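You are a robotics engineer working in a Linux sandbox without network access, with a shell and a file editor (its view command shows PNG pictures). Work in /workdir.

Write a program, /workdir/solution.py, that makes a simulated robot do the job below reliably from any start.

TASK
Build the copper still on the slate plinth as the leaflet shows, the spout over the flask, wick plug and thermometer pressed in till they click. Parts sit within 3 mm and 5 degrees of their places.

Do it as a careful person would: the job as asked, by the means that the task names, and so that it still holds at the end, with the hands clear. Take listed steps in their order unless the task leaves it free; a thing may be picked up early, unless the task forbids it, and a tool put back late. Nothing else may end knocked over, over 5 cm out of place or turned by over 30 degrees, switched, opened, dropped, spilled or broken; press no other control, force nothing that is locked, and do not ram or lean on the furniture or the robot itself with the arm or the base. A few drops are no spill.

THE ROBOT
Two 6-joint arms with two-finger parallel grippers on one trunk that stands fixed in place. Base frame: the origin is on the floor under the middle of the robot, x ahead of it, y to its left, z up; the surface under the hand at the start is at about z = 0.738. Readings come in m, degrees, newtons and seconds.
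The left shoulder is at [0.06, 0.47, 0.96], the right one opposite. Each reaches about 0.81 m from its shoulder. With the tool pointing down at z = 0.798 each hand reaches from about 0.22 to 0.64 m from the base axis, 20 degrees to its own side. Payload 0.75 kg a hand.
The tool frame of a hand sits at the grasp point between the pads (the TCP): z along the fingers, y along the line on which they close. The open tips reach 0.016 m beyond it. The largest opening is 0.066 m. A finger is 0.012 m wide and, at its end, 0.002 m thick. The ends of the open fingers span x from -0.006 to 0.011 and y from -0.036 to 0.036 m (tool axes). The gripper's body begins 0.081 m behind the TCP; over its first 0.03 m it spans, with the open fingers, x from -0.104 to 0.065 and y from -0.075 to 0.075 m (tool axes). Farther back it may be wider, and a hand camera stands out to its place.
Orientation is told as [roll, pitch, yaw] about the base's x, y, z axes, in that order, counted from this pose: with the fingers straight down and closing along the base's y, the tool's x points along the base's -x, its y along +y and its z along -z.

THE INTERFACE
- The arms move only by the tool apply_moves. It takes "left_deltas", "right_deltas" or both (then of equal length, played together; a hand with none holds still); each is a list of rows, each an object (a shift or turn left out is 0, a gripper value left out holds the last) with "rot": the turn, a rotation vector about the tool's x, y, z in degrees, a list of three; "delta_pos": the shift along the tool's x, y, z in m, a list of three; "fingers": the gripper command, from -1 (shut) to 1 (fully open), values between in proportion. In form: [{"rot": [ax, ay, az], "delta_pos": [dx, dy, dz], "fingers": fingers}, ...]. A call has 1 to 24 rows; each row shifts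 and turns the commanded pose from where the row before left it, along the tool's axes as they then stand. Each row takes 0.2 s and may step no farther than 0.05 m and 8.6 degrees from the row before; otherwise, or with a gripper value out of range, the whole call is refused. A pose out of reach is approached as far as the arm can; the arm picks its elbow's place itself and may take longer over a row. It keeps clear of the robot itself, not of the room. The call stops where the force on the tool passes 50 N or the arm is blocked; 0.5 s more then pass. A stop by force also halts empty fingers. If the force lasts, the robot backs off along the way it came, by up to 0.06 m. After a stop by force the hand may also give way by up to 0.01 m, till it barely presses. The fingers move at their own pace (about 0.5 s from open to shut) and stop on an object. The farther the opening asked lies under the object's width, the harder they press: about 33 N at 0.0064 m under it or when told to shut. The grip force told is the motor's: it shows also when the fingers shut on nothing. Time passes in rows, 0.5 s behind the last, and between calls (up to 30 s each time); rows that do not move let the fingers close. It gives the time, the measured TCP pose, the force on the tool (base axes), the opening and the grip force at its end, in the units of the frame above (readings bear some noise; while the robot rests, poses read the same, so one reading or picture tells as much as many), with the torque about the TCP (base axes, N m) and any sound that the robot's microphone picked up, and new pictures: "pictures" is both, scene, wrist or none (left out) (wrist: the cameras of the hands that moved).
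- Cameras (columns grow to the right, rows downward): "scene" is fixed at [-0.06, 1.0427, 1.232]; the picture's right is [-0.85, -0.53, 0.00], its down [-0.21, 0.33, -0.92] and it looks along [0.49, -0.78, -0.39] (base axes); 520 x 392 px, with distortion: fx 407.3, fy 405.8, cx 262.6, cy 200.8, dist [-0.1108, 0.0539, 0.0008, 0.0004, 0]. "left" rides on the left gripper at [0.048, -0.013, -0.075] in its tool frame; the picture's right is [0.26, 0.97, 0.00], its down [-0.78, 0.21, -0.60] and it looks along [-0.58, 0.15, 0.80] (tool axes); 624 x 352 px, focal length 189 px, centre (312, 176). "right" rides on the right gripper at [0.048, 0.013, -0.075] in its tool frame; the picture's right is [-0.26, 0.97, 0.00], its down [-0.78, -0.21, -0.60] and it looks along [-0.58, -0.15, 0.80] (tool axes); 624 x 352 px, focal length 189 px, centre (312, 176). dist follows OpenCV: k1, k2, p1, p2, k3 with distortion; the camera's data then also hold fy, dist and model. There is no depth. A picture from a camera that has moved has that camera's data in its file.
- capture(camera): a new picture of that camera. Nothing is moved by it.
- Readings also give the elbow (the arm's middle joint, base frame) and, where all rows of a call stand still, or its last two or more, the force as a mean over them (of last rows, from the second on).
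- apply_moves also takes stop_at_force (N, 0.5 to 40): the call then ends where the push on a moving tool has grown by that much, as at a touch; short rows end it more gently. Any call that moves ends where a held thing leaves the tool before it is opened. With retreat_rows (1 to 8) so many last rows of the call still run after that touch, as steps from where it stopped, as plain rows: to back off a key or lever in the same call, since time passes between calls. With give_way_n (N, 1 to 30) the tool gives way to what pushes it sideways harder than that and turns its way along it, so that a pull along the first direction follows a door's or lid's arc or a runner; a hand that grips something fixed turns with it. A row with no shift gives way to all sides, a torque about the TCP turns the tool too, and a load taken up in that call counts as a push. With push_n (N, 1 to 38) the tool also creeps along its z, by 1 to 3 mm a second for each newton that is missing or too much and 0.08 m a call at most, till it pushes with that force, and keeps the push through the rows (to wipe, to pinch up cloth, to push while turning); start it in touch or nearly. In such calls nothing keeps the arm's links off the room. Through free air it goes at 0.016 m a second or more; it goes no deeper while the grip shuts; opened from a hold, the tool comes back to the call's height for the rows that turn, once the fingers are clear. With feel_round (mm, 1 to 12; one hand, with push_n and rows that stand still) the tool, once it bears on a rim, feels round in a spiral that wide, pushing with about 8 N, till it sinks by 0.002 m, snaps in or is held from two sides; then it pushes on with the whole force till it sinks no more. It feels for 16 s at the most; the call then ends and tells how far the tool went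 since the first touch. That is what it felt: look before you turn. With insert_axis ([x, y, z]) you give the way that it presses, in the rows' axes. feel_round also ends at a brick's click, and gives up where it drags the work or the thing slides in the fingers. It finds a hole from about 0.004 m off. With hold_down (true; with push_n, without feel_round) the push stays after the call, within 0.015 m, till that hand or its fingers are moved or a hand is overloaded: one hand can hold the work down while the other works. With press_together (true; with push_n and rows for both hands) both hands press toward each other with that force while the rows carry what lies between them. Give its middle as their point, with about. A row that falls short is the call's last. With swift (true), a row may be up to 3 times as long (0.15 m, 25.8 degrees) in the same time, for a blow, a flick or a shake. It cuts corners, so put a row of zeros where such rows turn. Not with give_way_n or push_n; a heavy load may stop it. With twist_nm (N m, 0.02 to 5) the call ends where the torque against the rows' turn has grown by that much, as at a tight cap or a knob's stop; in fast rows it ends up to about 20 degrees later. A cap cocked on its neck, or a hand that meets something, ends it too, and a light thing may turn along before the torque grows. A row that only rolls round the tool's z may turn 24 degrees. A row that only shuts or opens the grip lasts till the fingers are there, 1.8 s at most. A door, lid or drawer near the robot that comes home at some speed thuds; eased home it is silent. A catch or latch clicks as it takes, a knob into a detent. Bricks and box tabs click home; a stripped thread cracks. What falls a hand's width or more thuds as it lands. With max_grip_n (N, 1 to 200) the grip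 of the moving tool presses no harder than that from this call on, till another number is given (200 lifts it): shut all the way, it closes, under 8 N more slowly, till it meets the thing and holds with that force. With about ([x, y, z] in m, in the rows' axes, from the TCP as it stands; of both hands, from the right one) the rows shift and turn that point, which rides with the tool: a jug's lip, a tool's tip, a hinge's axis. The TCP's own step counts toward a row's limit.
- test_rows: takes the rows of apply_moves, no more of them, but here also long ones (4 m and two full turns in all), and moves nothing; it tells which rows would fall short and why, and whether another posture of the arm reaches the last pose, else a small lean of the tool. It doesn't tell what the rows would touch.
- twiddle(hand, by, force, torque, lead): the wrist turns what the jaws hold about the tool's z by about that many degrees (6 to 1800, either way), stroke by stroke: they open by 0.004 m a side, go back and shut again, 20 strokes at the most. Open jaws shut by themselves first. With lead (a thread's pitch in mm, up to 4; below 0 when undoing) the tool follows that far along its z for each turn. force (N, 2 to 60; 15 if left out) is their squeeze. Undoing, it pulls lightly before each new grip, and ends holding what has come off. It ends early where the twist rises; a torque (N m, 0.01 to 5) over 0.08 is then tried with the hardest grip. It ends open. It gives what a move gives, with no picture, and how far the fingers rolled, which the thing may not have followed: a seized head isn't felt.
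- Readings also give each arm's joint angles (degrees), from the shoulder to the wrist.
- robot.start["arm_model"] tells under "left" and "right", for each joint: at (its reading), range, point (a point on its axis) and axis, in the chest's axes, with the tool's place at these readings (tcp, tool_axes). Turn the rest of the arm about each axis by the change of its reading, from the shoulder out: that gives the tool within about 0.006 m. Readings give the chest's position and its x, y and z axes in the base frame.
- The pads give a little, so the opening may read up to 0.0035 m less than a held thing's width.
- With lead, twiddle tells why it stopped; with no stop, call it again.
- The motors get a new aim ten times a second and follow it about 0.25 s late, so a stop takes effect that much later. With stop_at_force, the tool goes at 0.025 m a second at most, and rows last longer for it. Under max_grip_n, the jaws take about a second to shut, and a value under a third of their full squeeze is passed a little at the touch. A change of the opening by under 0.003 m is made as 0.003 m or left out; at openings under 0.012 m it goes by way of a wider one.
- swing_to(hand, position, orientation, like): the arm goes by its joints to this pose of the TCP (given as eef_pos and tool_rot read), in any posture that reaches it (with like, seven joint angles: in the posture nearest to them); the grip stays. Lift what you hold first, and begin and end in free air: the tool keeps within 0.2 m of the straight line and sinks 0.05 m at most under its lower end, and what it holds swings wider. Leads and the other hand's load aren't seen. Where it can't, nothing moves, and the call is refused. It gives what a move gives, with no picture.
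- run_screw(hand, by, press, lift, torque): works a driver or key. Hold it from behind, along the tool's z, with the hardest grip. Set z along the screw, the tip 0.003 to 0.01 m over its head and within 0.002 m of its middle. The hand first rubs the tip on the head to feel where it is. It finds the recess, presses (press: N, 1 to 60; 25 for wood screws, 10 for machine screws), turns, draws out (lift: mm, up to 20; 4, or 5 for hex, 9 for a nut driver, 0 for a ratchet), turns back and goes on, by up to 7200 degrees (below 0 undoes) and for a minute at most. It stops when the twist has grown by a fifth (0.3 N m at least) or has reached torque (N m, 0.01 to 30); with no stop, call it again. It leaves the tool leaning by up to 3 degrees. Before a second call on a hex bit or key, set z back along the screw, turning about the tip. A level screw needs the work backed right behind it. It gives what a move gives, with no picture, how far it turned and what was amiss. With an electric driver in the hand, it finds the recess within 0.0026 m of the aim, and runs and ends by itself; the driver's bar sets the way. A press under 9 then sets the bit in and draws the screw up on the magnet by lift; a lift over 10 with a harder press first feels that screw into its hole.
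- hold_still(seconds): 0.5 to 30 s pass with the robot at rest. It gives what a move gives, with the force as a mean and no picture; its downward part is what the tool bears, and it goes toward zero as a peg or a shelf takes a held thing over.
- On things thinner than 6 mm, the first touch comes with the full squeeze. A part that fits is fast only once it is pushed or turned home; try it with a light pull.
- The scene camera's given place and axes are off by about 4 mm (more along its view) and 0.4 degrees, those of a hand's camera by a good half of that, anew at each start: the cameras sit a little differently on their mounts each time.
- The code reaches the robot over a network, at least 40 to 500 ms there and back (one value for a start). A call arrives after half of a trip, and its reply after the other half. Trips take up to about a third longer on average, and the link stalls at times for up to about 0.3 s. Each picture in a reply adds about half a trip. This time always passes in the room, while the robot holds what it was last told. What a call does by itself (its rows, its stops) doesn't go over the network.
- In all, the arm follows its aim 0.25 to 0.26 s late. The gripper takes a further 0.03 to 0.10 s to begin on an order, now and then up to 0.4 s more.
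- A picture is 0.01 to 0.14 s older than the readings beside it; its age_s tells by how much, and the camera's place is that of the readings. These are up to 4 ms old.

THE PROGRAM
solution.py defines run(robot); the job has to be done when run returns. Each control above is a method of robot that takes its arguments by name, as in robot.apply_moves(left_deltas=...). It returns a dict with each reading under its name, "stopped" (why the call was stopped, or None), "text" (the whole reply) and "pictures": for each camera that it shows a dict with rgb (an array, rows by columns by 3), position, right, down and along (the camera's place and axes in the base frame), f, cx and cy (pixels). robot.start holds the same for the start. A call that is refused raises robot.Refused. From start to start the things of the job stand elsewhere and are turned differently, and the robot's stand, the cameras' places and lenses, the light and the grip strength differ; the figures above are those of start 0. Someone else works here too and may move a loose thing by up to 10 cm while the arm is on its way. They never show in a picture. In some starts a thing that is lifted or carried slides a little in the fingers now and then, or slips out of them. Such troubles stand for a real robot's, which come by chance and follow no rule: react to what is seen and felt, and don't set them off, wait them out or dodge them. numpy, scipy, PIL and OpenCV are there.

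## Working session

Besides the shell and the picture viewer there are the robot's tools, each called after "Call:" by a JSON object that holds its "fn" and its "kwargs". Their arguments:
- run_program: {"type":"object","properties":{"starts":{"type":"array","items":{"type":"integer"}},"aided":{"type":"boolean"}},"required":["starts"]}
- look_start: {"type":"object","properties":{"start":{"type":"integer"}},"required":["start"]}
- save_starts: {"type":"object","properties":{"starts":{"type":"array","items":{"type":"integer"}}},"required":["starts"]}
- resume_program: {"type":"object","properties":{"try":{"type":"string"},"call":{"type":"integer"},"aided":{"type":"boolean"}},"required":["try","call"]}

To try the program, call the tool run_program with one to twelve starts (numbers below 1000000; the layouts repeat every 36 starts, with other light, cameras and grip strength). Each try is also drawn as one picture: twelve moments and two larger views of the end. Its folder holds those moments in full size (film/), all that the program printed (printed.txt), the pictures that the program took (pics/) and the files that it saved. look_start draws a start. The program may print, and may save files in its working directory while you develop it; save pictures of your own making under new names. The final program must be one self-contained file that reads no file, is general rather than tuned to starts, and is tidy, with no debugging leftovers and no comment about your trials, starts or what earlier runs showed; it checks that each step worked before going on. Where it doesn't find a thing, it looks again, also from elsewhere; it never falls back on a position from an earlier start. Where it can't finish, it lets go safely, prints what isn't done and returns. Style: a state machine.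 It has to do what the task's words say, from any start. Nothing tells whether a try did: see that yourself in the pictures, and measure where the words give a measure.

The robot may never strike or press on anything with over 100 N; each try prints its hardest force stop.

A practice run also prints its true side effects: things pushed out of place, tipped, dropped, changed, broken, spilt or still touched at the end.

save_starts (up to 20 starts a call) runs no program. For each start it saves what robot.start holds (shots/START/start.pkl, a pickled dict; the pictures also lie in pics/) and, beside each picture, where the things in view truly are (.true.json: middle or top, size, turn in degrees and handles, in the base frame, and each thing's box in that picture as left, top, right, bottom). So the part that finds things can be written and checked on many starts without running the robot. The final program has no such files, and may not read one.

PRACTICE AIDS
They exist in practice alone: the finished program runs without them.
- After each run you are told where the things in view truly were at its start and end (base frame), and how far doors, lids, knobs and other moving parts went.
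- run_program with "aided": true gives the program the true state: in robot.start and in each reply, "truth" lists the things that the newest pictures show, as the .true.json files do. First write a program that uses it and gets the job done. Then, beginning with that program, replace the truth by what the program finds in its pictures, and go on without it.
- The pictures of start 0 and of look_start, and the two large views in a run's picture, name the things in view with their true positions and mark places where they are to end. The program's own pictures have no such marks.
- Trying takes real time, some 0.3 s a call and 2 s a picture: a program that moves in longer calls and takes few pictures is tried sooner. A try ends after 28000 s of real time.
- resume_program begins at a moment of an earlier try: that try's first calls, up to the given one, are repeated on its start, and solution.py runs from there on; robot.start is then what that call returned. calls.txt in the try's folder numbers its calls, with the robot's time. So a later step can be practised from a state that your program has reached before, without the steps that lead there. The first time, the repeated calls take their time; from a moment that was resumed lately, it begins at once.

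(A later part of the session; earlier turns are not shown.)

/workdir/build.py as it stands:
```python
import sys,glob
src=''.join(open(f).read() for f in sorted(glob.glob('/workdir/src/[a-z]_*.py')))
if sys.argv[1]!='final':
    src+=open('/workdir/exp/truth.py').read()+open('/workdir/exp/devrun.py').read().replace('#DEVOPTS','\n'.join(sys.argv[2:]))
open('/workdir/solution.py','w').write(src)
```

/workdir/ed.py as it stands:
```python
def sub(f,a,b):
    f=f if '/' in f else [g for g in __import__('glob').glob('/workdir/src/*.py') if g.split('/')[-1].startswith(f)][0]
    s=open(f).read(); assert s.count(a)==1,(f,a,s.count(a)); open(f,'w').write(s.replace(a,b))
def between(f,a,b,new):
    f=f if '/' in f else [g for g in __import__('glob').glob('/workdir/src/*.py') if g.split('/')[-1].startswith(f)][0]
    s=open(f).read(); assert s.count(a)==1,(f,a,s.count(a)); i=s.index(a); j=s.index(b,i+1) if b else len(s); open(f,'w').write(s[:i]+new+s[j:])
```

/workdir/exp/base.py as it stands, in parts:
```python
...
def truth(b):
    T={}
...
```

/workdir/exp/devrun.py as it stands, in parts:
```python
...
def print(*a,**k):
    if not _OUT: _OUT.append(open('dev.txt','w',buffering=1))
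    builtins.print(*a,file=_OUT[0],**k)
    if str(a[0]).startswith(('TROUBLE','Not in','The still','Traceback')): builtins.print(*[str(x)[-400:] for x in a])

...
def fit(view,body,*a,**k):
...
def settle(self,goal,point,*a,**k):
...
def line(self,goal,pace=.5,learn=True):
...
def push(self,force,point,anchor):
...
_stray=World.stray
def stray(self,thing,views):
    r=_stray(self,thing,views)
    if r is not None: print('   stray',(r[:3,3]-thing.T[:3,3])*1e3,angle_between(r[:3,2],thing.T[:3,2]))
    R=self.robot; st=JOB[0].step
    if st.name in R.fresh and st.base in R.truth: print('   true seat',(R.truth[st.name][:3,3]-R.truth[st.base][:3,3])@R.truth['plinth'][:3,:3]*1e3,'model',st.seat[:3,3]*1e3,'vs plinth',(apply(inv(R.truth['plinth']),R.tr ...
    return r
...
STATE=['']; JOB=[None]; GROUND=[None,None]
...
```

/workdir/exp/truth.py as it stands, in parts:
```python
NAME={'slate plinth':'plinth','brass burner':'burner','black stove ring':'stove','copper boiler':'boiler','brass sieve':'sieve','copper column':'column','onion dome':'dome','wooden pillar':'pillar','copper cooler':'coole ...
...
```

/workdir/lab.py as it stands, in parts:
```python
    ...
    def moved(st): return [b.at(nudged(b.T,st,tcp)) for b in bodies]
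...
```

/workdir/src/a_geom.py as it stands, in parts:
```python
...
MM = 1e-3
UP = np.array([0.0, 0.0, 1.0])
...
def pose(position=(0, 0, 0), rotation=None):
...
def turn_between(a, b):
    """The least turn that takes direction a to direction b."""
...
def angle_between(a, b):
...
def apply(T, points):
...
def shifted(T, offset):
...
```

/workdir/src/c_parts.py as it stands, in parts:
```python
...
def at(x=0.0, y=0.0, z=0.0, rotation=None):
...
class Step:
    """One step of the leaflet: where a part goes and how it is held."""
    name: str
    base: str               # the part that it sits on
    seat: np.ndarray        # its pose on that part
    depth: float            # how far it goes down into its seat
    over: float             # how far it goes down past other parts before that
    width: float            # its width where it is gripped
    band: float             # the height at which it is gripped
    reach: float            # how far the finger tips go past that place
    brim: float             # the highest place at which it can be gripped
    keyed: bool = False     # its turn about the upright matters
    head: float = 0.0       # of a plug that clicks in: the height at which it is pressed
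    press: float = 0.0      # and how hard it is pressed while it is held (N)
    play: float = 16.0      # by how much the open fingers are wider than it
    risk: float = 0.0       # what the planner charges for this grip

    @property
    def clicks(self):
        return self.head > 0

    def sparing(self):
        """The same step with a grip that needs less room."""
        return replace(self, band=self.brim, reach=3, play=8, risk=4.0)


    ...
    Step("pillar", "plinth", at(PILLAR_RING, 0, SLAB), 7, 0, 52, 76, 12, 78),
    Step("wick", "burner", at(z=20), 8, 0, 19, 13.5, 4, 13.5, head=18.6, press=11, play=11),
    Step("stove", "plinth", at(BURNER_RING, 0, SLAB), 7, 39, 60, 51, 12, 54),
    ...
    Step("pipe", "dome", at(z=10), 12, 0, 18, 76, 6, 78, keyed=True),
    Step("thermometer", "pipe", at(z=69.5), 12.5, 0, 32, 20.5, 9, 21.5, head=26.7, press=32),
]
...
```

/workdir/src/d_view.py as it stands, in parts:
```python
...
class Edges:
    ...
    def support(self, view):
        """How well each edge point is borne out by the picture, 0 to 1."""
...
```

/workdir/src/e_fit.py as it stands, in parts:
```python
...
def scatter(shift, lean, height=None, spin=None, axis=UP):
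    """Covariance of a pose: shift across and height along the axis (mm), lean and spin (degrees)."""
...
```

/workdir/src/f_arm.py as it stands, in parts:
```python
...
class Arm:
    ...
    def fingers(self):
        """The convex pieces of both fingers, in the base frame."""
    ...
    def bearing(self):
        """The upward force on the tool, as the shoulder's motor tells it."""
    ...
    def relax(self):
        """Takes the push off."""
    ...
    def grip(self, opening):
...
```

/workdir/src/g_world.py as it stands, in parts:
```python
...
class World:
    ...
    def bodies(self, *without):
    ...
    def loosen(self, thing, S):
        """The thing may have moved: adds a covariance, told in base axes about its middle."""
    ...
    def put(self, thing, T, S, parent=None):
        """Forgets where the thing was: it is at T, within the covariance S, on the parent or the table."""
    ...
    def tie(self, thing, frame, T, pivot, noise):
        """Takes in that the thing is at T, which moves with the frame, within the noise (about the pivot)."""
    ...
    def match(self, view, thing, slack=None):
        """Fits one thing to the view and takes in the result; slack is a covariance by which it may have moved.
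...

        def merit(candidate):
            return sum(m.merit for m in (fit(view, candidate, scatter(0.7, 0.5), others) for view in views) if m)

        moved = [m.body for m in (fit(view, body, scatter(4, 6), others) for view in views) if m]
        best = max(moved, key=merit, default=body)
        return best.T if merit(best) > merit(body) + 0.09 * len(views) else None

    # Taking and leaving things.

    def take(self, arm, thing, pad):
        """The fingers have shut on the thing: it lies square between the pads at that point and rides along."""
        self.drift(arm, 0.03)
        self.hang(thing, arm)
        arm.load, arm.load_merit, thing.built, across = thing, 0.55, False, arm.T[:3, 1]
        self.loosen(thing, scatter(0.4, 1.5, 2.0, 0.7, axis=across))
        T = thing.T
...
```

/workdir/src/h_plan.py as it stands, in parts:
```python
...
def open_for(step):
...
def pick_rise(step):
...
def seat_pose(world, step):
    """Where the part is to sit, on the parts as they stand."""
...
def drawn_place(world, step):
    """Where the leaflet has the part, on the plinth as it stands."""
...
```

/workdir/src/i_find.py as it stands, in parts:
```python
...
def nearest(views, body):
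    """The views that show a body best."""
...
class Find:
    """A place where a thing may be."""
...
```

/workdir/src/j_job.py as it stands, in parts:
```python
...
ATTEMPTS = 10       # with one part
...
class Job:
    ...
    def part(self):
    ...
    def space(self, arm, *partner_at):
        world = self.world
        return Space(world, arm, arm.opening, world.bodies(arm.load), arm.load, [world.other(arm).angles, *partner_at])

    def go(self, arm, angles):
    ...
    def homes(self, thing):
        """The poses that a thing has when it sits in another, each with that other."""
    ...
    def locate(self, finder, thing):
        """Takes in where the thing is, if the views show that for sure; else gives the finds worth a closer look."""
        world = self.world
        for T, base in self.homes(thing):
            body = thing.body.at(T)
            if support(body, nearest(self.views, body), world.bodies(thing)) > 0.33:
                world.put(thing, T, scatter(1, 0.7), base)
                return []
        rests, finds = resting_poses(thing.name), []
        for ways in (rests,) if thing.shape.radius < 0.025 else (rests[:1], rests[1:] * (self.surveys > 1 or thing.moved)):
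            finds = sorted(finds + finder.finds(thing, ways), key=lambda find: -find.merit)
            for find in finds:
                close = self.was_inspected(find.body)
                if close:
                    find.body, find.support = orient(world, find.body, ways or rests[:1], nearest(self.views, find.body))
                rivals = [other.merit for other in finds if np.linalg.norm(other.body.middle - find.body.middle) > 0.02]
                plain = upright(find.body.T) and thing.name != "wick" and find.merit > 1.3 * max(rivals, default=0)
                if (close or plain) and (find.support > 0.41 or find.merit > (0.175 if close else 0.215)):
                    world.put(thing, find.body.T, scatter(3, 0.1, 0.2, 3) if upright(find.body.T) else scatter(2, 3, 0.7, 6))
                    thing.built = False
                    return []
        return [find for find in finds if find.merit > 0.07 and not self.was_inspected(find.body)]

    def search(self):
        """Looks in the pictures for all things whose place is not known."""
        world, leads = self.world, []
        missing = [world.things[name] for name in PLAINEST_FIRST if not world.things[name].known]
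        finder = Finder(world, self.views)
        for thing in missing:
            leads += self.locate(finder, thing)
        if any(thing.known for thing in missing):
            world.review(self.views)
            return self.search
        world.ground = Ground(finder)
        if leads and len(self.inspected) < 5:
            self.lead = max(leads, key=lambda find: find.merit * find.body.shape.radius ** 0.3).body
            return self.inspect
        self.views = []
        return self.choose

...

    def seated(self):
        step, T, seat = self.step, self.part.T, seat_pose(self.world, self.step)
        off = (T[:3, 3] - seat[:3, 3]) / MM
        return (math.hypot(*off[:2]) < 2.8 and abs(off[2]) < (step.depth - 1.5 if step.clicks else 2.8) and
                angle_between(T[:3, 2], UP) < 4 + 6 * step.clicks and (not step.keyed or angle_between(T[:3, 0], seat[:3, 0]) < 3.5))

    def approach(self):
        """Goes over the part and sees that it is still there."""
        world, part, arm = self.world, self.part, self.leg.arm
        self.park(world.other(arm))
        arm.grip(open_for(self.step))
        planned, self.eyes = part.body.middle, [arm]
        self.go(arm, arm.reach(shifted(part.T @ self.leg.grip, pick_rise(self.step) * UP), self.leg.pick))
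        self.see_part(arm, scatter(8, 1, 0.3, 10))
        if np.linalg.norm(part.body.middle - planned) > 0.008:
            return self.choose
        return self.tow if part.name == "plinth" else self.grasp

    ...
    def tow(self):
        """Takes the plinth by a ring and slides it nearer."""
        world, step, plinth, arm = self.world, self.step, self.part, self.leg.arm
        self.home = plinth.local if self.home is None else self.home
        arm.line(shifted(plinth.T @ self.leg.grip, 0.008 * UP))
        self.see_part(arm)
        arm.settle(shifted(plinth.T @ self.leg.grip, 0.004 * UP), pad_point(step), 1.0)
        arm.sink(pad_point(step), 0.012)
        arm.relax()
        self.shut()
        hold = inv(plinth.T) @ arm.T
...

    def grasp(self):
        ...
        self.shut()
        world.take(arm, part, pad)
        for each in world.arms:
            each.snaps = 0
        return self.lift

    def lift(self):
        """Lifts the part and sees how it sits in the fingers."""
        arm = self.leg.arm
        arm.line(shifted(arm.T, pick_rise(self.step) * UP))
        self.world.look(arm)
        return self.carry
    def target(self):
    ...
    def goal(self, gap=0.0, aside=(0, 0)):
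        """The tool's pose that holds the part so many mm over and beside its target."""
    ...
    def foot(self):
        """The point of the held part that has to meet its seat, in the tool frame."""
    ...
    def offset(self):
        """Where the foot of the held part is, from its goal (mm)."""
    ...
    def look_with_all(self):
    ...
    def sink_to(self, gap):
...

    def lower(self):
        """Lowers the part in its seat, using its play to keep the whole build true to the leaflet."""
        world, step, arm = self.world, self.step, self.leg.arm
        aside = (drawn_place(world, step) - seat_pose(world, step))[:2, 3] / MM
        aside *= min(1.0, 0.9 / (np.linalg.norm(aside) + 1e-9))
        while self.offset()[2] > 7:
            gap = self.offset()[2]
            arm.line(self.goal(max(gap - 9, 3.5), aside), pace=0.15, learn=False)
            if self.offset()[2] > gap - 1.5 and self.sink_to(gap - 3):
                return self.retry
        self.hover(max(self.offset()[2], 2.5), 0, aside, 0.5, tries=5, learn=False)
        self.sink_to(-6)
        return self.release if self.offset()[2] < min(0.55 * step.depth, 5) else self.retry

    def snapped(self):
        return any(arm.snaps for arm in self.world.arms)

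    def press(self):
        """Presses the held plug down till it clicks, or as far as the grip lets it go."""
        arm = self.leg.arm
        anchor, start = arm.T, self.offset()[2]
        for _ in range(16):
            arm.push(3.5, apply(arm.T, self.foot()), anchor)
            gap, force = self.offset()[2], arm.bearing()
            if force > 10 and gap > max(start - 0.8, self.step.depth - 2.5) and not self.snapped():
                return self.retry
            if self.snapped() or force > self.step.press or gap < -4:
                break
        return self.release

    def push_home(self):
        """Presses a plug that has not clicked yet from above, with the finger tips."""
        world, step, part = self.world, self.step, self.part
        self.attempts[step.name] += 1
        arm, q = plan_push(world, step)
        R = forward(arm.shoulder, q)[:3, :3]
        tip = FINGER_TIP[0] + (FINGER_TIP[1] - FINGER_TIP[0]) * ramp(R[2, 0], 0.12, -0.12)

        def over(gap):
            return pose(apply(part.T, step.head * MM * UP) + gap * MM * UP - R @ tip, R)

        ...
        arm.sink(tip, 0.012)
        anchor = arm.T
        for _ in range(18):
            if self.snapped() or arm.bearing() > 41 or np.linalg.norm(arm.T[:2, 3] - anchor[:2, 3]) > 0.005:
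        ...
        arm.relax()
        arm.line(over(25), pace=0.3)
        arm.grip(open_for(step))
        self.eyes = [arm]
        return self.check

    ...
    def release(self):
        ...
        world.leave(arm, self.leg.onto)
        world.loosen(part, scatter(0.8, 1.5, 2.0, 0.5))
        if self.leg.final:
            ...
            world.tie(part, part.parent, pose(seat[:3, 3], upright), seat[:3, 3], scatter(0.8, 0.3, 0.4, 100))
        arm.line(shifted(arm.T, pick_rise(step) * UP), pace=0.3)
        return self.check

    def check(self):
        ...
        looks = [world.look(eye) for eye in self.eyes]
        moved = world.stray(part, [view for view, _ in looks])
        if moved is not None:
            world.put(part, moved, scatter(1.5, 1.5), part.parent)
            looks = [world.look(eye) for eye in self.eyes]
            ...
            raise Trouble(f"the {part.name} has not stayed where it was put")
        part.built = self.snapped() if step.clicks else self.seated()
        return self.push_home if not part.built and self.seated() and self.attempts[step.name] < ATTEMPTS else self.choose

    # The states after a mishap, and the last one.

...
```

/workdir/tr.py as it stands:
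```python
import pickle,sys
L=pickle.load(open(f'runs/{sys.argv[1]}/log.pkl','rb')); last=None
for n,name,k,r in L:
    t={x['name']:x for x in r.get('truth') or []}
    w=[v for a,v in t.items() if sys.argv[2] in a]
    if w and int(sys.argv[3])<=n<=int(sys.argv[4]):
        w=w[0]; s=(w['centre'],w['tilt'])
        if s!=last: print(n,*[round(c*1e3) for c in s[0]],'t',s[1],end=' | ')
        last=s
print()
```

```bash
cd /workdir && cat > /tmp/e.py <<'EOF'
from ed import *
sub('c_','19, 13.5, 4, 13.5, head=18.6, press=11, play=11)','19, 15.3, 4, 14.8, head=18.6, play=11)')
sub('c_',', head=26.7, press=32)',', head=26.7)')
sub('c_','''    press: float = 0.0      # and how hard it is pressed while it is held (N)
''','')
between('j_','    def lower(self)','    def push_home','''    def lower(self):
        """Lowers the part in its seat, using its play to keep the whole build true to the leaflet."""
        world, step, arm = self.world, self.step, self.leg.arm

        def aside():
            off = (drawn_place(world, step) - self.target())[:2, 3] / MM * self.leg.final
            return off * min(1.0, 1.1 / (np.linalg.norm(off) + 1e-9))

        while self.offset()[2] > 7:
            gap = self.offset()[2]
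            arm.line(self.goal(max(gap - 9, 3.5), aside()), pace=0.15, learn=False)
            if self.offset()[2] > gap - 1.5 and self.sink_to(gap - 3):
                return self.retry
        self.look_with_all()
        arm.settle(self.goal(1.3, aside()), self.foot(), 0.35, 1.0, 0.7, tries=9, learn=False)
        self.sink_to(2.2)
        return self.release if self.offset()[2] < min(0.55 * step.depth, 5) else self.retry

    def snapped(self):
        return any(arm.snaps for arm in self.world.arms)

    def bear_down(self, arm, point, most):
        """Presses harder and harder at a point (in the tool frame), till a little past the click; tells each force."""
        anchor, after = arm.T, 0
        for _ in range(20):
            if after > 3 or arm.bearing() > most or np.linalg.norm((arm.T - anchor)[:2, 3]) > 0.006:
                break
            arm.push(3.5, apply(arm.T, point), anchor)
            after += self.snapped()
            yield arm.bearing()

    def press(self):
        """Presses the held plug down till it clicks, or as far as the grip lets it go."""
        step, arm = self.step, self.leg.arm
        on_rim = max(self.offset()[2] - 0.8, step.depth - 2.5)
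        for force in self.bear_down(arm, self.foot(), 33):
            if force > 10 and self.offset()[2] > on_rim and not self.snapped() or self.offset()[2] < -4:
                break
        if not self.snapped():
            arm.relax()
            self.world.loosen(self.part, scatter(1, 1.5))
            self.look_with_all()
            if self.offset()[2] > step.depth - 2.5:
                return self.retry
        return self.release

''')
between('j_','''        anchor = arm.T
        for _ in range(18):''','        arm.relax()','''        list(self.bear_down(arm, tip, 40))
''')
between('j_','''        world.loosen(part, scatter(0.8, 1.5, 2.0, 0.5))''','        arm.line(shifted(arm.T, pick_rise(step) * UP), pace=0.3)','''        world.loosen(part, scatter(0.6, 1.5, 2.0, 0.5))
        if self.leg.final:
            seat = seat_pose(world, step)
            square = pose(seat[:3, 3], turn_between(part.T[:3, 2], seat[:3, 2]) @ part.T[:3, :3])
            world.tie(part, part.parent, square, seat[:3, 3], scatter(0.4, 3, 2.5, 100) if step.clicks else scatter(1.2, 0.1, 0.2, 100))
''')
sub('j_','''        arm.line(over(25), pace=0.3)
        arm.grip(open_for(step))
''','''        arm.line(over(25), pace=0.3)
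        arm.grip(open_for(step))
        world.loosen(part, scatter(0.7, 3, 2.5))
''')
between('j_','        part.built = self.snapped() if','    # The states after','''        aside, height, lean = self.misplacement()
        patient = self.attempts[step.name] < ATTEMPTS // 2
        if step.clicks and (self.snapped() or aside < 2.8 and height < step.depth - 1.5 and lean < 12):
            part.built = self.snapped() and not (patient and (height > 2 or lean > 3))
            return self.push_home if not part.built and self.attempts[step.name] < ATTEMPTS else self.choose
        off = np.linalg.norm((part.T - drawn_place(world, step))[:2, 3]) / MM
        part.built = not step.clicks and max(aside, height) < 2.8 and lean < 3.5 and not (self.attempts[step.name] < 3 and off > 2.2)
        return self.choose

''')
between('j_','    def seated(self)','    def approach','''    def misplacement(self):
        """How far the part is off its seat: aside and in height (mm), and by lean or turn (degrees)."""
        T, seat = self.part.T, seat_pose(self.world, self.step)
        off = (T - seat)[:3, 3] / MM
        return math.hypot(*off[:2]), abs(off[2]), max(angle_between(T[:3, k], seat[:3, k]) for k in (2, 0)[:1 + self.step.keyed])

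''')
sub('j_','''        world.take(arm, part, pad)
        for each in world.arms:
            each.snaps = 0
        return self.lift

    def lift(self):
        """Lifts the part and sees how it sits in the fingers."""
        arm = self.leg.arm
        arm.line(shifted(arm.T, pick_rise(self.step) * UP))
''','''        world.take(arm, part, pad)
        for each in world.arms:
            each.snaps = 0
        return self.lift

    def lift(self):
        """Lifts the part and sees how it sits in the fingers."""
        arm, rise = self.leg.arm, seat_rise if self.misplacement()[0] < 10 else pick_rise
        arm.line(shifted(arm.T, rise(self.step) * UP))
''')
between('j_','''        world = self.world
        for T, base in self.homes(thing):''','        rests, finds = resting','''        world, leads = self.world, []
        for T, base in self.homes(thing):
            body = thing.body.at(T)
            views = nearest(self.views, body)
            found = world.stray(body, views) or body
            if support(found, views, world.bodies(thing)) > (0.33 if found is body else 0.4):
                world.put(thing, found.T, scatter(1, 0.7), base)
                return []
            leads.append(Find(1.0, body, 0.2))
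''')
sub('j_','return [find for find in finds if find.merit > 0.07','return [find for find in leads + finds if find.merit > 0.07')
between('g_','    def stray(self','    # Taking and leaving','''    def stray(self, body, views):
        """The body at a pose nearby that the views bear out clearly better, if there is one."""
        others = self.bodies(self.things[body.name])

        def merit(candidate):
            return sum(m.merit for m in (fit(view, candidate, scatter(0.7, 0.5), others) for view in views) if m)

        matches = [fit(view, body.at(shifted(body.T, rise * UP)), scatter(4, 6), others) for view in views for rise in (0, 0.01)]
        best = max((match.body for match in matches if match), key=merit, default=body)
        return best if merit(best) > merit(body) + 0.09 * len(views) else None

''')
sub('j_','''        moved = world.stray(part, [view for view, _ in looks])
        if moved is not None:
            world.put(part, moved, scatter''','''        moved = world.stray(part.body, [view for view, _ in looks])
        if moved:
            world.put(part, moved.T, scatter''')
sub('/workdir/exp/devrun.py',"print('   stray',(r[:3,3]-thing.T[:3,3])*1e3,angle_between(r[:3,2],thing.T[:3,2]))","print('   stray',thing.name,(r.T[:3,3]-thing.T[:3,3])*1e3,round(angle_between(r.T[:3,2],thing.T[:3,2])))\n    if STATE[0]!='check': return r")
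sub('/workdir/exp/devrun.py',"print('   true seat',","print('   true seat',st.name[:4],[t['tilt'] for t in R.raw if NAME.get(t['name'])==st.name],")
sub('/workdir/exp/devrun.py',"@R.truth['plinth'][:3,:3]*1e3,'model',st.seat[:3,3]*1e3,'vs plinth'","@R.truth['plinth'][:3,:3]*1e3-st.seat[:3,3]*1e3,'pl'")
sub('/workdir/exp/devrun.py',"if st.name in R.fresh and st.base in R.truth: print","if st.name in R.fresh and st.base in R.truth and JOB[0].leg.final: print")
EOF
PYTHONPATH=. python /tmp/e.py && python build.py dev "DEV['resume']='/workdir/runs/021_start46/ck/ck_282_push_home.pkl'" "DEV['stop']=('stove','approach')" && sed -n 280,284p runs/021_start46/calls.txt | cut -c1-100
```

```text
280 385.6 s apply_moves
281 385.7 s capture
282 386.1 s capture
283 391.3 s apply_moves
284 392.4 s apply_moves
```

Call:
{"fn": "resume_program", "kwargs": {"try": "021_start46", "call": 282, "aided": true}}

```text
start 46: the program ran to its end; ended at 458 s after 67 calls; force stops 0; side effects: none; picture: runs/022_start46/film.png
truly, at the start (base frame, m): slate plinth middle [0.461, 0.116, 0.759], turned -178.0 degrees; brass burner middle [0.275, 0.292, 0.759], turned 98.0 degrees; black stove ring middle [0.257, 0.482, 0.774], turned -137.0 degrees; copper boiler middle [0.43, 0.45, 0.785], turned -89.0 degrees; brass sieve middle [0.43, 0.359, 0.763], turned 179.0 degrees; copper column middle [0.414, 0.263, 0.77], turned 107.0 degrees; onion dome middle [0.238, 0.381, 0.777], turned -64.0 degrees; wooden pillar middle [0.223, 0.159, 0.786], turned -28.0 degrees; copper cooler middle [0.39, -0.117, 0.787], turned 9.0 degrees; cooling coil middle [0.554, -0.013, 0.792], turned 4.0 degrees; receiving flask middle [0.379, -0.266, 0.776], turned 154.0 degrees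; swan neck pipe middle [0.624, -0.167, 0.798], turned -70.0 degrees; wick plug middle [0.289, -0.064, 0.755], turned 32.0 degrees; round thermometer middle [0.488, -0.022, 0.759], turned 63.0 degrees; knurled spindle middle [0.335, 0.62, 0.796], turned -85.0 degrees; leaflet middle [0.637, 0.507, 0.878], turned -83.0 degrees
truly, at the end (base frame, m): slate plinth middle [0.461, 0.116, 0.759], turned -178.0 degrees; brass burner middle [0.546, 0.119, 0.779], turned -177.0 degrees; black stove ring middle [0.257, 0.482, 0.774], turned -137.0 degrees; copper boiler middle [0.43, 0.45, 0.785], turned -89.0 degrees; brass sieve middle [0.43, 0.359, 0.763], turned 179.0 degrees; copper column middle [0.414, 0.263, 0.77], turned 107.0 degrees; onion dome middle [0.238, 0.381, 0.777], turned -64.0 degrees; wooden pillar middle [0.426, 0.115, 0.806], turned -10.0 degrees; copper cooler middle [0.39, -0.117, 0.787], turned 9.0 degrees; cooling coil middle [0.554, -0.013, 0.792], turned 4.0 degrees; receiving flask middle [0.354, 0.112, 0.796], turned 117.0 degrees; swan neck pipe middle [0.624, -0.167, 0.798], turned -70.0 degrees; wick plug middle [0.546, 0.119, 0.798], turned 76.0 degrees; round thermometer middle [0.488, -0.022, 0.759], turned 63.0 degrees; pipe holder middle [0.6, -0.177, 0.778], turned -70.0 degrees; leaflet middle [0.637, 0.507, 0.878], turned -83.0 degrees
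```

```bash
cd /workdir && grep -v "travel\|settle" runs/022_start46/dev.txt | cut -c1-160 | sed 's/   push \([0-9]*\) at/p\1/; s/ F \([-0-9.]*\) .*/ F\1/' | awk '/^p[0-9]/{printf "%s ",$0; next}{print}'; python tr.py 022_start46 wick 262 900
```

```text
push_home wick call 282 t=0 real=0
   look 286 l 0.2s burn(0.59,210,1) wick(0.67,127,2) | err vs burn [ 0.2 -0.9 -3.3] tilt 0.1/[1]
   sink 296 True 0.5,-5.0,4.4(F2.5) 0.3,-5.1,4.3(o0.18 F0.4) 0.3,-5.1,4.2(o0.43 F3.2) 0.5,-5.3,4.1(o0.52 F4.2)
p297 [ 0.1 -0.1 -0.2] F10.1 p298 [ 0.1 -0.1 -0.2] F13.5 p299 [-0.3 -1.7 -1.3] F18.3 p300 [-0.5 -1.6 -1.3] F19.2 p301 [-0.   2.8 -3.2] F17.0   SOUND 302 ['heard: snap']
p302 [ 0.   2.8 -3.5] F19.5 p303 [-0.4  0.7 -4.8] F23.1 p304 [-0.2  0.7 -5. ] F31.3 p305 [-0.3  0.7 -4.9] F25.7 check wick call 308 t=418 real=25
   look 309 l 0.2s burn(0.57,191,5) wick(0.62,112,11) | err vs burn [-0.4  1.2 -3.5] tilt 5.0/[0]
   true seat wick [0] [0. 0. 0.] pl [-0.1 -1.  -0.5] est [-0.2 -1.2 -2.9]
push_home wick call 309 t=418 real=26
   look 311 l 0.2s burn(0.61,218,4) wick(0.63,107,1) | err vs burn [-0.5  1.5 -3.3] tilt 5.7/[0]
   sink 319 True 0.4,-5.1,4.5(F4.9) 0.4,-5.1,4.4(o0.25 F3.8) 1.2,-6.0,4.2(o0.57 F10.8)
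p320 [ 0.1 -0.1 -0. ] F11.1 p321 [-0.3  0.2  0. ] F9.6 p322 [-0.3  0.2 -0. ] F13.6 p323 [-0.2  0.2 -0.1] F15.7 check wick call 326 t=435 real=43
   look 327 l 0.2s burn(0.61,183,9) wick(0.63,107,1) | err vs burn [-0.7  1.6 -2.2] tilt 6.6/[0]
   true seat wick [0] [0. 0. 0.] pl [-0.1 -0.  -0.5] est [ 0.2 -1.7 -1.5]
push_home wick call 327 t=435 real=43
   look 329 l 0.2s burn(0.65,177,7) wick(0.64,111,0) | err vs burn [-0.6  1.6 -2.2] tilt 6.7/[0]
   sink 341 True 0.5,-4.3,4.5(F0.1) 0.5,-4.2,3.9(o0.29 F1.6) 0.5,-3.7,3.3(o0.52 F1.3) 0.8,-4.1,3.2(o0.43 F4.3) 1.1,-4.4,3.2(o0.38 F5.9) 1.2,-4.5,3.2(o0.63 F9.6)
p342 [ 0.1  0.1 -0.1] F16.0 p343 [ 0.1  0.2 -0. ] F14.9 p344 [ 0.1  0.2 -0.1] F16.7 p345 [-0.1  0.3 -0.1] F21.4 check wick call 348 t=458 real=62
   look 349 l 0.2s burn(0.61,181,5) wick(0.61,107,0) | err vs burn [-0.5  1.7 -1.9] tilt 7.1/[0]
   true seat wick [0] [0. 0. 0.] pl [-0.1 -0.  -0.5] est [ 0.2 -1.8 -1.2]
choose wick call 349 t=458 real=63
approach stove call 349 t=458 real=64 left onto=plinth risk=0 cost=3.1 q=[  9.   7. 143.  -8.  44. -17.]
283 546 120 803 t 1 | 298 546 120 803 t 2 | 299 546 118 802 t 8 | 300 546 119 802 t 8 | 301 546 122 800 t 8 | 302 546 122 799 t 8 | 303 546 120 798 t 0 | 317 545 120 798 t 0 | 319 546 119 798 t 0 | 
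```

```bash
cd /workdir && cat > /tmp/e.py <<'EOF'
from ed import *
sub('j_','if after > 3 or arm.bearing() > most or','if arm.bearing() > (27 if after > 3 else 42 if after else most) or')
sub('j_','till a little past the click;','till the plug has clicked and sits flat;')
sub('j_','scatter(0.4, 3, 2.5, 100) if','scatter(0.2, 0.4, 2.5, 100) if')
sub('j_','world.loosen(part, scatter(0.7, 3, 2.5))','world.loosen(part, scatter(0.2, 0.2, 2.5))')
sub('j_','''        patient = self.attempts[step.name] < ATTEMPTS // 2
''','')
sub('j_','self.snapped() and not (patient and (height > 2 or lean > 3))','self.snapped()')
EOF
PYTHONPATH=. python /tmp/e.py && python build.py dev && cat > ds.sh <<'EOF'
#!/bin/bash
# short view of dev logs
for r in "$@"; do echo "== $r"; python - $r <<'PY'
import sys,re
o=[]
for l in open(f'/workdir/runs/{sys.argv[1]}/dev.txt'):
    w=l.split()
    if not w: continue
    if w[0]=='approach': o.append(f"\n{w[1][:4]}@{w[3]}{w[6][0].upper()}{'' if w[7] not in('onto=table','onto=holder') else '>'+w[7][5]}{'s' if w[8]!='risk=0' else ''}c{float(w[9][5:]):.0f}")
    elif w[0] in('survey','inspect','retry','push_home','put_aside'): o.append(w[0][:4]+'@'+w[w.index('call')+1])
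    elif w[0] in('TROUBLE','STOPPED','REFUSED','Not','The','Traceback'): o.append('<'+l.strip()[:130]+'>')
    elif w[0]=='SOUND': o.append(w[3].strip("']")+w[1])
    elif w[0]=='stray': o.append(re.sub(' +',' ',l.strip()))
    elif w[0]=='find' and w[2]=='no': o.append('no-'+w[1][:4])
    elif w[0]=='find' and '*' not in w[3] and w[1]!='holder': o.append('?'+w[1][:4])
    elif w[0]=='true':
        v=[[float(x) for x in g.split()] for g in re.findall(r'\[([^\]]*)\]',l)]; h=lambda a:(a[0]**2+a[1]**2)**.5
        o.append(f"t{v[0][0]:.0f} s{h(v[1]):.1f}{'' if abs(v[1][2])<1.1 else f'z{v[1][2]:.0f}'} p{h(v[2]):.1f} e{h(v[3]):.1f}")
print(' '.join(o).replace(' \n',' | '))
PY
done
EOF
./ds.sh 021_start46
```

```text
== 021_start46
surv@6 no-wick no-wick insp@50 | burn@58Lc2 t-86 s85.0z20 p1.5 e0.7 | flas@105Rc2 t107 s107.8z20 p0.8 e0.7 | pill@157Lc1 t35 s35.0z20 p0.2 e0.2 | wick@209R>tc8 t171 s0.0z20 p218.7 e201.4 | wick@236Lc5 t0 s0.0z20 p1.0 e1.3 push@282 snap303 stray [-0.9 1.7 -1.5] 4.963522398600224 t-0 s0.0z20 p3.0 e1.0 | stov@308Lc3 t-86 s85.0z20 p1.1 e1.0 | boil@366Lc2 t0 s0.0z50 p1.0 e0.2 | siev@414Lc2 t0 s0.0z60 p1.1 e0.5 | colu@471Lc2 t0 s0.0z70 p1.1 e0.6 | dome@518Lc2 t-1 s0.0z40 p1.5 e0.6 | cool@566Rc5 t-0 s0.0z74 p2.0 e1.5 | coil@616Lc2 t-2 s0.0z10 p3.0 e1.9 | pipe@680R>hc11 t-48 s0.0z10 p236.5 e238.9 | pipe@734Rc8 t-0 s0.0z10 p1.5 e1.1 | ther@793Lc2 snap846 t-0 s0.0z70 p2.1 e0.9 <The still is built.>
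```

Call:
{"fn": "run_program", "kwargs": {"starts": [38,64,57,53,67], "aided": true}}

```text
start 38: the program ran to its end; ended at 549 s after 412 calls; force stops 0; side effects: none; picture: runs/023_start38/film.png
truly, at the start (base frame, m): slate plinth middle [0.611, -0.056, 0.759], turned 18.0 degrees; brass burner middle [0.63, 0.17, 0.76], turned -3.0 degrees; black stove ring middle [0.631, 0.336, 0.775], turned 23.0 degrees; copper boiler middle [0.517, 0.28, 0.786], turned -97.0 degrees; brass sieve middle [0.576, 0.085, 0.763], turned 72.0 degrees; copper column middle [0.33, -0.013, 0.771], turned -100.0 degrees; onion dome middle [0.493, 0.391, 0.778], turned 76.0 degrees; wooden pillar middle [0.408, -0.313, 0.787], turned -103.0 degrees; copper cooler middle [0.414, -0.441, 0.787], turned 111.0 degrees; cooling coil middle [0.39, -0.126, 0.793], turned -71.0 degrees; receiving flask middle [0.63, -0.326, 0.777], turned -122.0 degrees; swan neck pipe middle [0.551, -0.289, 0.799], turned -87.0 degrees; wick plug middle [0.7, -0.325, 0.755], turned -97.0 degrees; round thermometer middle [0.434, -0.234, 0.759], turned -137.0 degrees; pipe holder middle [0.526, -0.291, 0.779], turned -87.0 degrees
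truly, at the end (base frame, m): slate plinth middle [0.586, -0.079, 0.759], turned -2.0 degrees; brass burner middle [0.501, -0.076, 0.78], turned -41.0 degrees; black stove ring middle [0.631, 0.336, 0.775], turned 23.0 degrees; copper boiler middle [0.517, 0.28, 0.786], turned -97.0 degrees; brass sieve middle [0.576, 0.085, 0.763], turned 72.0 degrees; copper column middle [0.33, -0.013, 0.771], turned -100.0 degrees; onion dome middle [0.493, 0.391, 0.778], turned 76.0 degrees; wooden pillar middle [0.621, -0.08, 0.807], turned -41.0 degrees; copper cooler middle [0.414, -0.441, 0.787], turned 111.0 degrees; cooling coil middle [0.39, -0.126, 0.793], turned -71.0 degrees; receiving flask middle [0.693, -0.083, 0.797], turned -149.0 degrees; swan neck pipe middle [0.551, -0.289, 0.799], turned -87.0 degrees; round thermometer middle [0.434, -0.234, 0.759], turned -137.0 degrees; knurled spindle middle [0.461, 0.509, 0.796], turned -86.0 degrees; black hand wheel middle [0.376, 0.51, 0.762], turned -86.0 degrees; black thumb nut middle [0.371, 0.588, 0.763], turned -86.0 degrees
TROUBLE 279 choose no grip takes the wick to its place
TROUBLE 324 choose no grip takes the wick to its place
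TROUBLE 368 choose no grip takes the wick to its place
TROUBLE 412 choose no grip takes the wick to its place
Not in place: wick, stove, boiler, sieve, column, dome, cooler, coil, pipe, thermometer

start 64: the program ran to its end; ended at 1725 s after 1189 calls; force stops 0; side effects: none; picture: runs/023_start64/film.png
truly, at the start (base frame, m): slate plinth middle [0.647, -0.176, 0.761], turned 142.0 degrees; brass burner middle [0.422, -0.199, 0.761], turned 125.0 degrees; black stove ring middle [0.436, -0.056, 0.776], turned -7.0 degrees; copper boiler middle [0.495, 0.079, 0.787], turned -149.0 degrees; brass sieve middle [0.347, -0.016, 0.765], turned 53.0 degrees; copper column middle [0.403, 0.204, 0.772], turned -99.0 degrees; onion dome middle [0.613, 0.051, 0.779], turned 2.0 degrees; wooden pillar middle [0.378, -0.499, 0.788], turned 74.0 degrees; copper cooler middle [0.309, -0.398, 0.789], turned -178.0 degrees; cooling coil middle [0.349, -0.175, 0.794], turned -96.0 degrees; receiving flask middle [0.457, -0.402, 0.778], turned -21.0 degrees; swan neck pipe middle [0.645, -0.434, 0.8], turned -95.0 degrees; wick plug middle [0.289, -0.245, 0.757], turned -134.0 degrees; round thermometer middle [0.437, -0.311, 0.761], turned -107.0 degrees
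truly, at the end (base frame, m): slate plinth middle [0.64, -0.158, 0.761], turned 129.0 degrees; brass burner middle [0.692, -0.225, 0.781], turned 28.0 degrees; black stove ring middle [0.693, -0.224, 0.796], turned -56.0 degrees; copper boiler middle [0.693, -0.223, 0.857], turned -170.0 degrees; copper column middle [0.693, -0.223, 0.912], turned -145.0 degrees; onion dome middle [0.693, -0.223, 0.959], turned 11.0 degrees; wooden pillar middle [0.618, -0.131, 0.808], turned 29.0 degrees; copper cooler middle [0.604, -0.113, 0.883], turned 129.0 degrees; cooling coil middle [0.618, -0.13, 0.9], turned -156.0 degrees; receiving flask middle [0.573, -0.074, 0.798], turned 74.0 degrees; swan neck pipe middle [0.656, -0.177, 0.978], turned 129.0 degrees; round thermometer middle [0.693, -0.223, 1.02], turned -26.0 degrees; black thumb nut middle [0.4, 0.479, 0.764], turned -93.0 degrees; black thumb nut middle [0.403, 0.544, 0.764], turned -93.0 degrees; black hand wheel middle [0.397, 0.401, 0.763], turned -93.0 degrees; knurled spindle middle [0.481, 0.39, 0.798], turned -93.0 degrees
TROUBLE 522 grasp the boiler is not where it was
TROUBLE 803 lift the right arm fell short (stopped in row 5 (right hand): the held thing left the tool; the commanded pose is now the measured one)
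The still is built.

start 57: the program ran to its end; ended at 565 s after 395 calls; force stops 19, the hardest at 57 N; side effects: none; picture: runs/023_start57/film.png
truly, at the start (base frame, m): slate plinth middle [0.632, -0.08, 0.754], turned -157.0 degrees; brass burner middle [0.276, 0.138, 0.755], turned -159.0 degrees; black stove ring middle [0.364, 0.069, 0.77], turned 76.0 degrees; copper boiler middle [0.516, 0.304, 0.781], turned 16.0 degrees; brass sieve middle [0.389, 0.286, 0.758], turned -45.0 degrees; copper column middle [0.304, -0.131, 0.766], turned -170.0 degrees; onion dome middle [0.296, 0.318, 0.773], turned 106.0 degrees; wooden pillar middle [0.282, -0.262, 0.782], turned -172.0 degrees; copper cooler middle [0.307, -0.487, 0.782], turned -119.0 degrees; cooling coil middle [0.368, -0.275, 0.788], turned -27.0 degrees; receiving flask middle [0.68, -0.398, 0.772], turned 36.0 degrees; swan neck pipe middle [0.506, -0.432, 0.794], turned -101.0 degrees; wick plug middle [0.422, -0.054, 0.75], turned 160.0 degrees; round thermometer middle [0.356, -0.39, 0.754], turned -57.0 degrees; knurled spindle middle [0.414, 0.417, 0.791], turned -92.0 degrees; black hand wheel middle [0.329, 0.427, 0.757], turned -92.0 degrees
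truly, at the end (base frame, m): slate plinth middle [0.597, -0.104, 0.754], turned 177.0 degrees; brass burner middle [0.275, -0.007, 0.755], turned -129.0 degrees; black stove ring middle [0.364, 0.069, 0.77], turned 76.0 degrees; copper boiler middle [0.516, 0.304, 0.781], turned 16.0 degrees; brass sieve middle [0.389, 0.286, 0.758], turned -45.0 degrees; copper column middle [0.304, -0.131, 0.766], turned -170.0 degrees; onion dome middle [0.296, 0.318, 0.773], turned 106.0 degrees; wooden pillar middle [0.562, -0.102, 0.802], turned 129.0 degrees; copper cooler middle [0.307, -0.487, 0.782], turned -119.0 degrees; cooling coil middle [0.368, -0.275, 0.788], turned -27.0 degrees; receiving flask middle [0.49, -0.099, 0.792], turned 69.0 degrees; swan neck pipe middle [0.506, -0.432, 0.794], turned -101.0 degrees; wick plug middle [0.275, -0.007, 0.774], turned -42.0 degrees; round thermometer middle [0.356, -0.39, 0.754], turned -57.0 degrees; knurled spindle middle [0.414, 0.417, 0.791], turned -92.0 degrees; black thumb nut middle [0.331, 0.505, 0.758], turned -92.0 degrees
ool passed its limit at 51 N (the readings are from after the stop); the commanded pose is now the measured one)
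TROUBLE 347 set_down the right arm fell short (stopped in row 2 (right hand): the force on the tool passed its limit at 50 N (the readings are from after the stop); the commanded pose is now the measured one)
TROUBLE 352 set_down the right arm fell short (stopped in row 2 (right hand): the force on the tool passed its limit at 51 N (the readings are from after the stop); the commanded pose is now the measured one)
TROUBLE 356 set_down the right arm fell short (stopped in row 8 (right hand): the force on the tool passed its limit at 50 N (the readings are from after the stop); the commanded pose is now the measured one)
TROUBLE 360 set_down the right arm fell short (stopped in row 7 (right hand): the force on the tool passed its limit at 50 N (the readings are from after the stop); the commanded pose is now the measured one)
TROUBLE 365 set_down the right arm fell short (stopped in row 2 (right hand): the force on the tool passed its limit at 50 N (the readings are from after the stop); the commanded pose is now the measured one)
TROUBLE 370 set_down the right arm fell short (stopped in row 2 (right hand): the force on the tool passed its limit at 50 N (the readings are from after the stop); the commanded pose is now the measured one)
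TROUBLE 374 set_down the right arm fell short (stopped in row 9 (right hand): the force on the tool passed its limit at 50 N (the readings are from after the stop); the commanded pose is now the measured one)
TROUBLE 379 set_down the right arm fell short (stopped in row 2 (right hand): the force on the tool passed its limit at 55 N (the readings are from after the stop); the commanded pose is now the measured one)
TROUBLE 384 set_down the right arm fell short (stopped in row 2 (right hand): the force on the tool passed its limit at 50 N (the readings are from after the stop); the commanded pose is now the measured one)
TROUBLE 388 set_down the right arm fell short (stopped in row 7 (right hand): the force on the tool passed its limit at 50 N (the readings are from after the stop); the commanded pose is now the measured one)
TROUBLE 393 set_down the right arm fell short (stopped in row 2 (right hand): the force on the tool passed its limit at 50 N (the readings are from after the stop); the commanded pose is now the measured one)
Not in place: wick, stove, boiler, sieve, column, dome, cooler, coil, pipe, thermometer

start 53: the program ran to its end; ended at 1721 s after 1475 calls; force stops 0; side effects: none; picture: runs/023_start53/film.png
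truly, at the start (base frame, m): slate plinth middle [0.597, -0.105, 0.763], turned -176.0 degrees; brass burner middle [0.476, 0.042, 0.764], turned 8.0 degrees; black stove ring middle [0.456, 0.221, 0.779], turned -122.0 degrees; copper boiler middle [0.654, 0.362, 0.79], turned -100.0 degrees; brass sieve middle [0.531, 0.305, 0.767], turned -147.0 degrees; copper column middle [0.67, 0.036, 0.775], turned -114.0 degrees; onion dome middle [0.447, 0.329, 0.782], turned 101.0 degrees; wooden pillar middle [0.447, -0.235, 0.791], turned -144.0 degrees; copper cooler middle [0.338, -0.437, 0.791], turned 49.0 degrees; cooling coil middle [0.427, -0.335, 0.797], turned -90.0 degrees; receiving flask middle [0.454, -0.44, 0.781], turned -33.0 degrees; swan neck pipe middle [0.602, -0.364, 0.803], turned -86.0 degrees; wick plug middle [0.508, -0.261, 0.759], turned -92.0 degrees; round thermometer middle [0.692, -0.329, 0.763], turned -145.0 degrees
truly, at the end (base frame, m): slate plinth middle [0.585, -0.098, 0.763], turned 177.0 degrees; brass burner middle [0.67, -0.102, 0.784], turned 6.0 degrees; black stove ring middle [0.67, -0.102, 0.799], turned -178.0 degrees; copper boiler middle [0.67, -0.102, 0.86], turned -160.0 degrees; copper column middle [0.67, -0.102, 0.915], turned -138.0 degrees; onion dome middle [0.67, -0.102, 0.962], turned 84.0 degrees; wooden pillar middle [0.551, -0.096, 0.811], turned -142.0 degrees; copper cooler middle [0.528, -0.094, 0.885], turned 176.0 degrees; cooling coil middle [0.55, -0.096, 0.902], turned -151.0 degrees; receiving flask middle [0.477, -0.093, 0.801], turned 5.0 degrees; swan neck pipe middle [0.611, -0.099, 0.98], turned 177.0 degrees; round thermometer middle [0.67, -0.102, 1.022], turned -150.0 degrees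; black hand wheel middle [0.465, 0.498, 0.766], turned -95.0 degrees; black thumb nut middle [0.472, 0.576, 0.767], turned -95.0 degrees; knurled spindle middle [0.55, 0.484, 0.8], turned -95.0 degrees; black thumb nut middle [0.477, 0.641, 0.767], turned -95.0 degrees
TROUBLE 79 tow the plinth is not where it was
TROUBLE 654 carry the left arm fell short (stopped in row 6 (left hand): the held thing left the tool; the commanded pose is now the measured one)
TROUBLE 1154 release the right arm fell short (out of reach)
Not in place: thermometer

start 67: the program ran to its end; ended at 1056 s after 838 calls; force stops 0; side effects: none; picture: runs/023_start67/film.png
truly, at the start (base frame, m): slate plinth middle [0.461, 0.095, 0.756], turned -86.0 degrees; brass burner middle [0.341, 0.215, 0.756], turned -62.0 degrees; black stove ring middle [0.444, 0.314, 0.771], turned -13.0 degrees; copper boiler middle [0.661, 0.145, 0.782], turned -44.0 degrees; brass sieve middle [0.279, 0.123, 0.76], turned 98.0 degrees; copper column middle [0.444, 0.531, 0.767], turned 52.0 degrees; onion dome middle [0.413, 0.403, 0.774], turned -91.0 degrees; wooden pillar middle [0.484, -0.174, 0.783], turned 131.0 degrees; copper cooler middle [0.309, -0.292, 0.784], turned -169.0 degrees; cooling coil middle [0.343, -0.042, 0.789], turned -113.0 degrees; receiving flask middle [0.53, -0.29, 0.773], turned -108.0 degrees; swan neck pipe middle [0.683, -0.149, 0.795], turned -105.0 degrees; wick plug middle [0.254, -0.089, 0.752], turned 119.0 degrees; round thermometer middle [0.561, 0.093, 0.756], turned 121.0 degrees; leaflet middle [0.684, 0.501, 0.875], turned -85.0 degrees; knurled spindle middle [0.389, 0.64, 0.793], turned -87.0 degrees
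truly, at the end (base frame, m): slate plinth middle [0.462, 0.094, 0.756], turned -87.0 degrees; brass burner middle [0.457, 0.18, 0.776], turned -56.0 degrees; black stove ring middle [0.458, 0.179, 0.791], turned -28.0 degrees; copper boiler middle [0.458, 0.179, 0.852], turned -36.0 degrees; copper column middle [0.459, 0.178, 0.907], turned 0.0 degrees; onion dome middle [0.458, 0.178, 0.954], turned -113.0 degrees; wooden pillar middle [0.464, 0.059, 0.803], turned -161.0 degrees; copper cooler middle [0.466, 0.036, 0.878], turned -86.0 degrees; cooling coil middle [0.465, 0.058, 0.894], turned -96.0 degrees; receiving flask middle [0.469, -0.013, 0.793], turned -80.0 degrees; swan neck pipe middle [0.462, 0.118, 0.973], turned -87.0 degrees; round thermometer middle [0.458, 0.177, 1.015], turned 121.0 degrees; knurled spindle middle [0.389, 0.64, 0.793], turned -87.0 degrees; black hand wheel middle [0.304, 0.643, 0.758], turned -87.0 degrees; black thumb nut middle [0.3, 0.721, 0.759], turned -87.0 degrees; brass spacer middle [0.385, 0.715, 0.773], turned -87.0 degrees
The still is built.
```

```bash
cd /workdir && sed -i "s/startswith(('TROUBLE','Not in'/startswith(('Not in'/" exp/devrun.py && sed -i "s/l.strip()\[:130\]/l.strip()[:70]/; s/'TROUBLE','STOPPED',/'TROUBLE',/" ds.sh && ./ds.sh 023_start38 023_start64 023_start53 023_start67; ./ds.sh 023_start57 | cut -c1-900
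```

```text
== 023_start38
surv@6 no-wick no-wick insp@50 | plin@59R>tc1 | plin@81R>tc1 | burn@103Lc4 t0 s0.1 p0.1 e0.4 | flas@155Rc6 t0 s0.8 p0.8 e0.9 | pill@206Rc3 retr@244 t0 s0.2 p0.2 e0.6 <TROUBLE 279 choose no grip takes the wick to its place> surv@279 <TROUBLE 324 choose no grip takes the wick to its place> surv@324 <TROUBLE 368 choose no grip takes the wick to its place> surv@368 <TROUBLE 412 choose no grip takes the wick to its place> <Not in place: wick, stove, boiler, sieve, column, dome, cooler, coil, >
== 023_start64
surv@6 no-wick no-wick insp@50 | plin@57R>tc2 | burn@80Rc3 t0 s0.5 p0.5 e1.2 | flas@129Rc2 t0 s0.9 p0.9 e0.5 | pill@185Rc2 t0 s0.8 p0.8 e0.6 | wick@247R>tc8 stray wick [ 1. 1. -3.] 2 | wick@278Rc7 retr@320 retr@337 retr@355 retr@372 retr@390 retr@407 retr@426 snap446 t0 s0.0 p1.8 e1.5 | stov@454Rc4 t0 s1.5 p1.5 e0.3 | boil@515Rc3 <TROUBLE 522 grasp the boiler is not where it was> surv@524 | boil@568Rc3 t0 s0.0 p0.5 e1.5 | siev@622Rc3 stray sieve [ 0.8 -0.1 -0.6] 2 t0 s1.0 p1.5 e0.6 | colu@672L>tc5 | colu@701Rc2 t0 s0.0 p1.1 e2.1 | dome@757L>tc6 | dome@787Rc3 <TROUBLE 803 lift the right arm fell short (stopped in row 5 (right han> surv@805 | dome@849Rc3 t0 s1.4 p1.5 e2.6 | cool@905Rc4 t0 s0.5 p0.3 e0.5 | coil@959Rc3 t0 s0.5 p1.8 e1.1 | pipe@1024R>hc6 stray pipe [17.9 -3.8 -5.1] 2 | pipe@1080Rc4 t0 s0.9 p1.3 e1.8 | ther@1127Rc4 snap1176 t0 s0.5 p1.1 e2.2 <The still is built.>
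== 023_start53
surv@6 no-hold no-pipe no-ther no-wick no-ther no-wick no-wick no-wick insp@50 | plin@58R>tc1 <TROUBLE 79 tow the plinth is not where it was> surv@81 | plin@125R>tc1 | plin@145R>tc1 | burn@164Rc4 t0 s0.5 p0.5 e0.7 | flas@221Rc1 t0 s0.8 p0.8 e0.3 | pill@273Rc1 t0 s0.8 p0.8 e0.2 | wick@330Rc6 snap372 t0 s0.0 p0.5 e0.2 | stov@380L>tc8 | stov@408Rc4 t0 s0.5 p0.5 e1.0 | boil@455L>tc6 | boil@479Rc3 t0 s1.0 p1.2 e1.1 | siev@536L>tc5 | siev@567Rc3 retr@607 t0 s1.0 p1.2 e0.7 | colu@639L>tsc12 <TROUBLE 654 carry the left arm fell short (stopped in row 6 (left hand> surv@657 | colu@701L>tc7 | colu@728Rc3 t0 s1.0 p0.5 e0.8 | dome@792L>tc6 | dome@823Rc4 t0 s0.0 p1.7 e0.9 | cool@882Rc4 retr@938 retr@963 t0 s0.7 p0.7 e1.8 | coil@990Rc2 t0 s0.6 p0.2 e0.6 | pipe@1051Rc5 t0 s0.4 p0.6 e0.5 | ther@1100Rc5 snap1145 <TROUBLE 1154 release the right arm fell short (out of reach)> surv@1156 | ther@1201Rc3 t0 s1.2 p0.5 e0.5 push@1257 t0 s1.2 p0.5 e0.7 push@1283 t0 s0.4 p0.5 e0.7 push@1309 t0 s0.4 p0.5 e0.8 push@1336 t0 s0.4 p0.5 e0.9 push@1363 t0 s0.4 p0.5 e0.9 push@1393 t0 s0.4 p0.5 e1.1 push@1421 t0 s0.4 p0.5 e1.2 push@1448 t0 s0.4 p0.5 e1.2 <Not in place: thermometer>
== 023_start67
surv@6 no-wick no-wick insp@50 | burn@57Lc1 t0 s1.2 p1.2 e0.5 | flas@110Rc1 t0 s1.5 p1.5 e0.4 | pill@160Rc2 t0 s1.5 p1.5 e1.7 | wick@215R>tc6 | wick@242Lc1 snap290 t1 s0.0 p1.2 e0.8 | stov@298Lc2 t0 s1.2 p1.2 e0.4 | boil@354Lc3 t0 s1.0 p0.5 e1.0 | siev@410Lc1 retr@444 t0 s1.0 p0.5 e0.7 | colu@465Lc1 t0 s1.4 p1.7 e1.7 | ther@520L>tc4 | dome@553Lc1 t0 s1.0 p1.0 e1.8 | cool@608Rc4 t0 s0.5 p0.4 e1.3 | coil@657Lc1 t0 s0.7 p1.2 e0.7 | pipe@718Rc8 t0 s1.2 p0.9 e1.3 | ther@781Lc1 snap824 t0 s1.0 p1.9 e1.7 <The still is built.>
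== 023_start57
surv@6 no-wick no-wick insp@50 | plin@57R>tc1 | burn@79Rc8 t0 s0.9 p0.9 e0.4 | flas@124Rc1 t0 s0.8 p0.8 e0.4 | pill@173Rc2 t0 s1.0 p1.0 e0.1 | wick@221R>tc12 | wick@247Rc9 <TROUBLE 296 press the right arm fell short (out of reach)> put_@296 snap301 <TROUBLE 305 set_down the right arm fell short (stopped in row 2 (right> put_@305 <TROUBLE 312 set_down the right arm fell short (stopped in row 2 (right> put_@312 <TROUBLE 319 set_down the right arm fell short (stopped in row 2 (right> put_@319 <TROUBLE 323 set_down the right arm fell short (stopped in row 8 (right> put_@323 <TROUBLE 328 set_down the right arm fell short (stopped in row 2 (right> put_@328 <TROUBLE 332 set_down the right arm fell short (stopped in row 7 (right> put_@332 <TROUBLE 336 set_down the right arm fell short (stopped in row 7 (right> put_@336 <TROUBLE 342 set_down the right arm fell short (stopped in row 2 (right> put_
```

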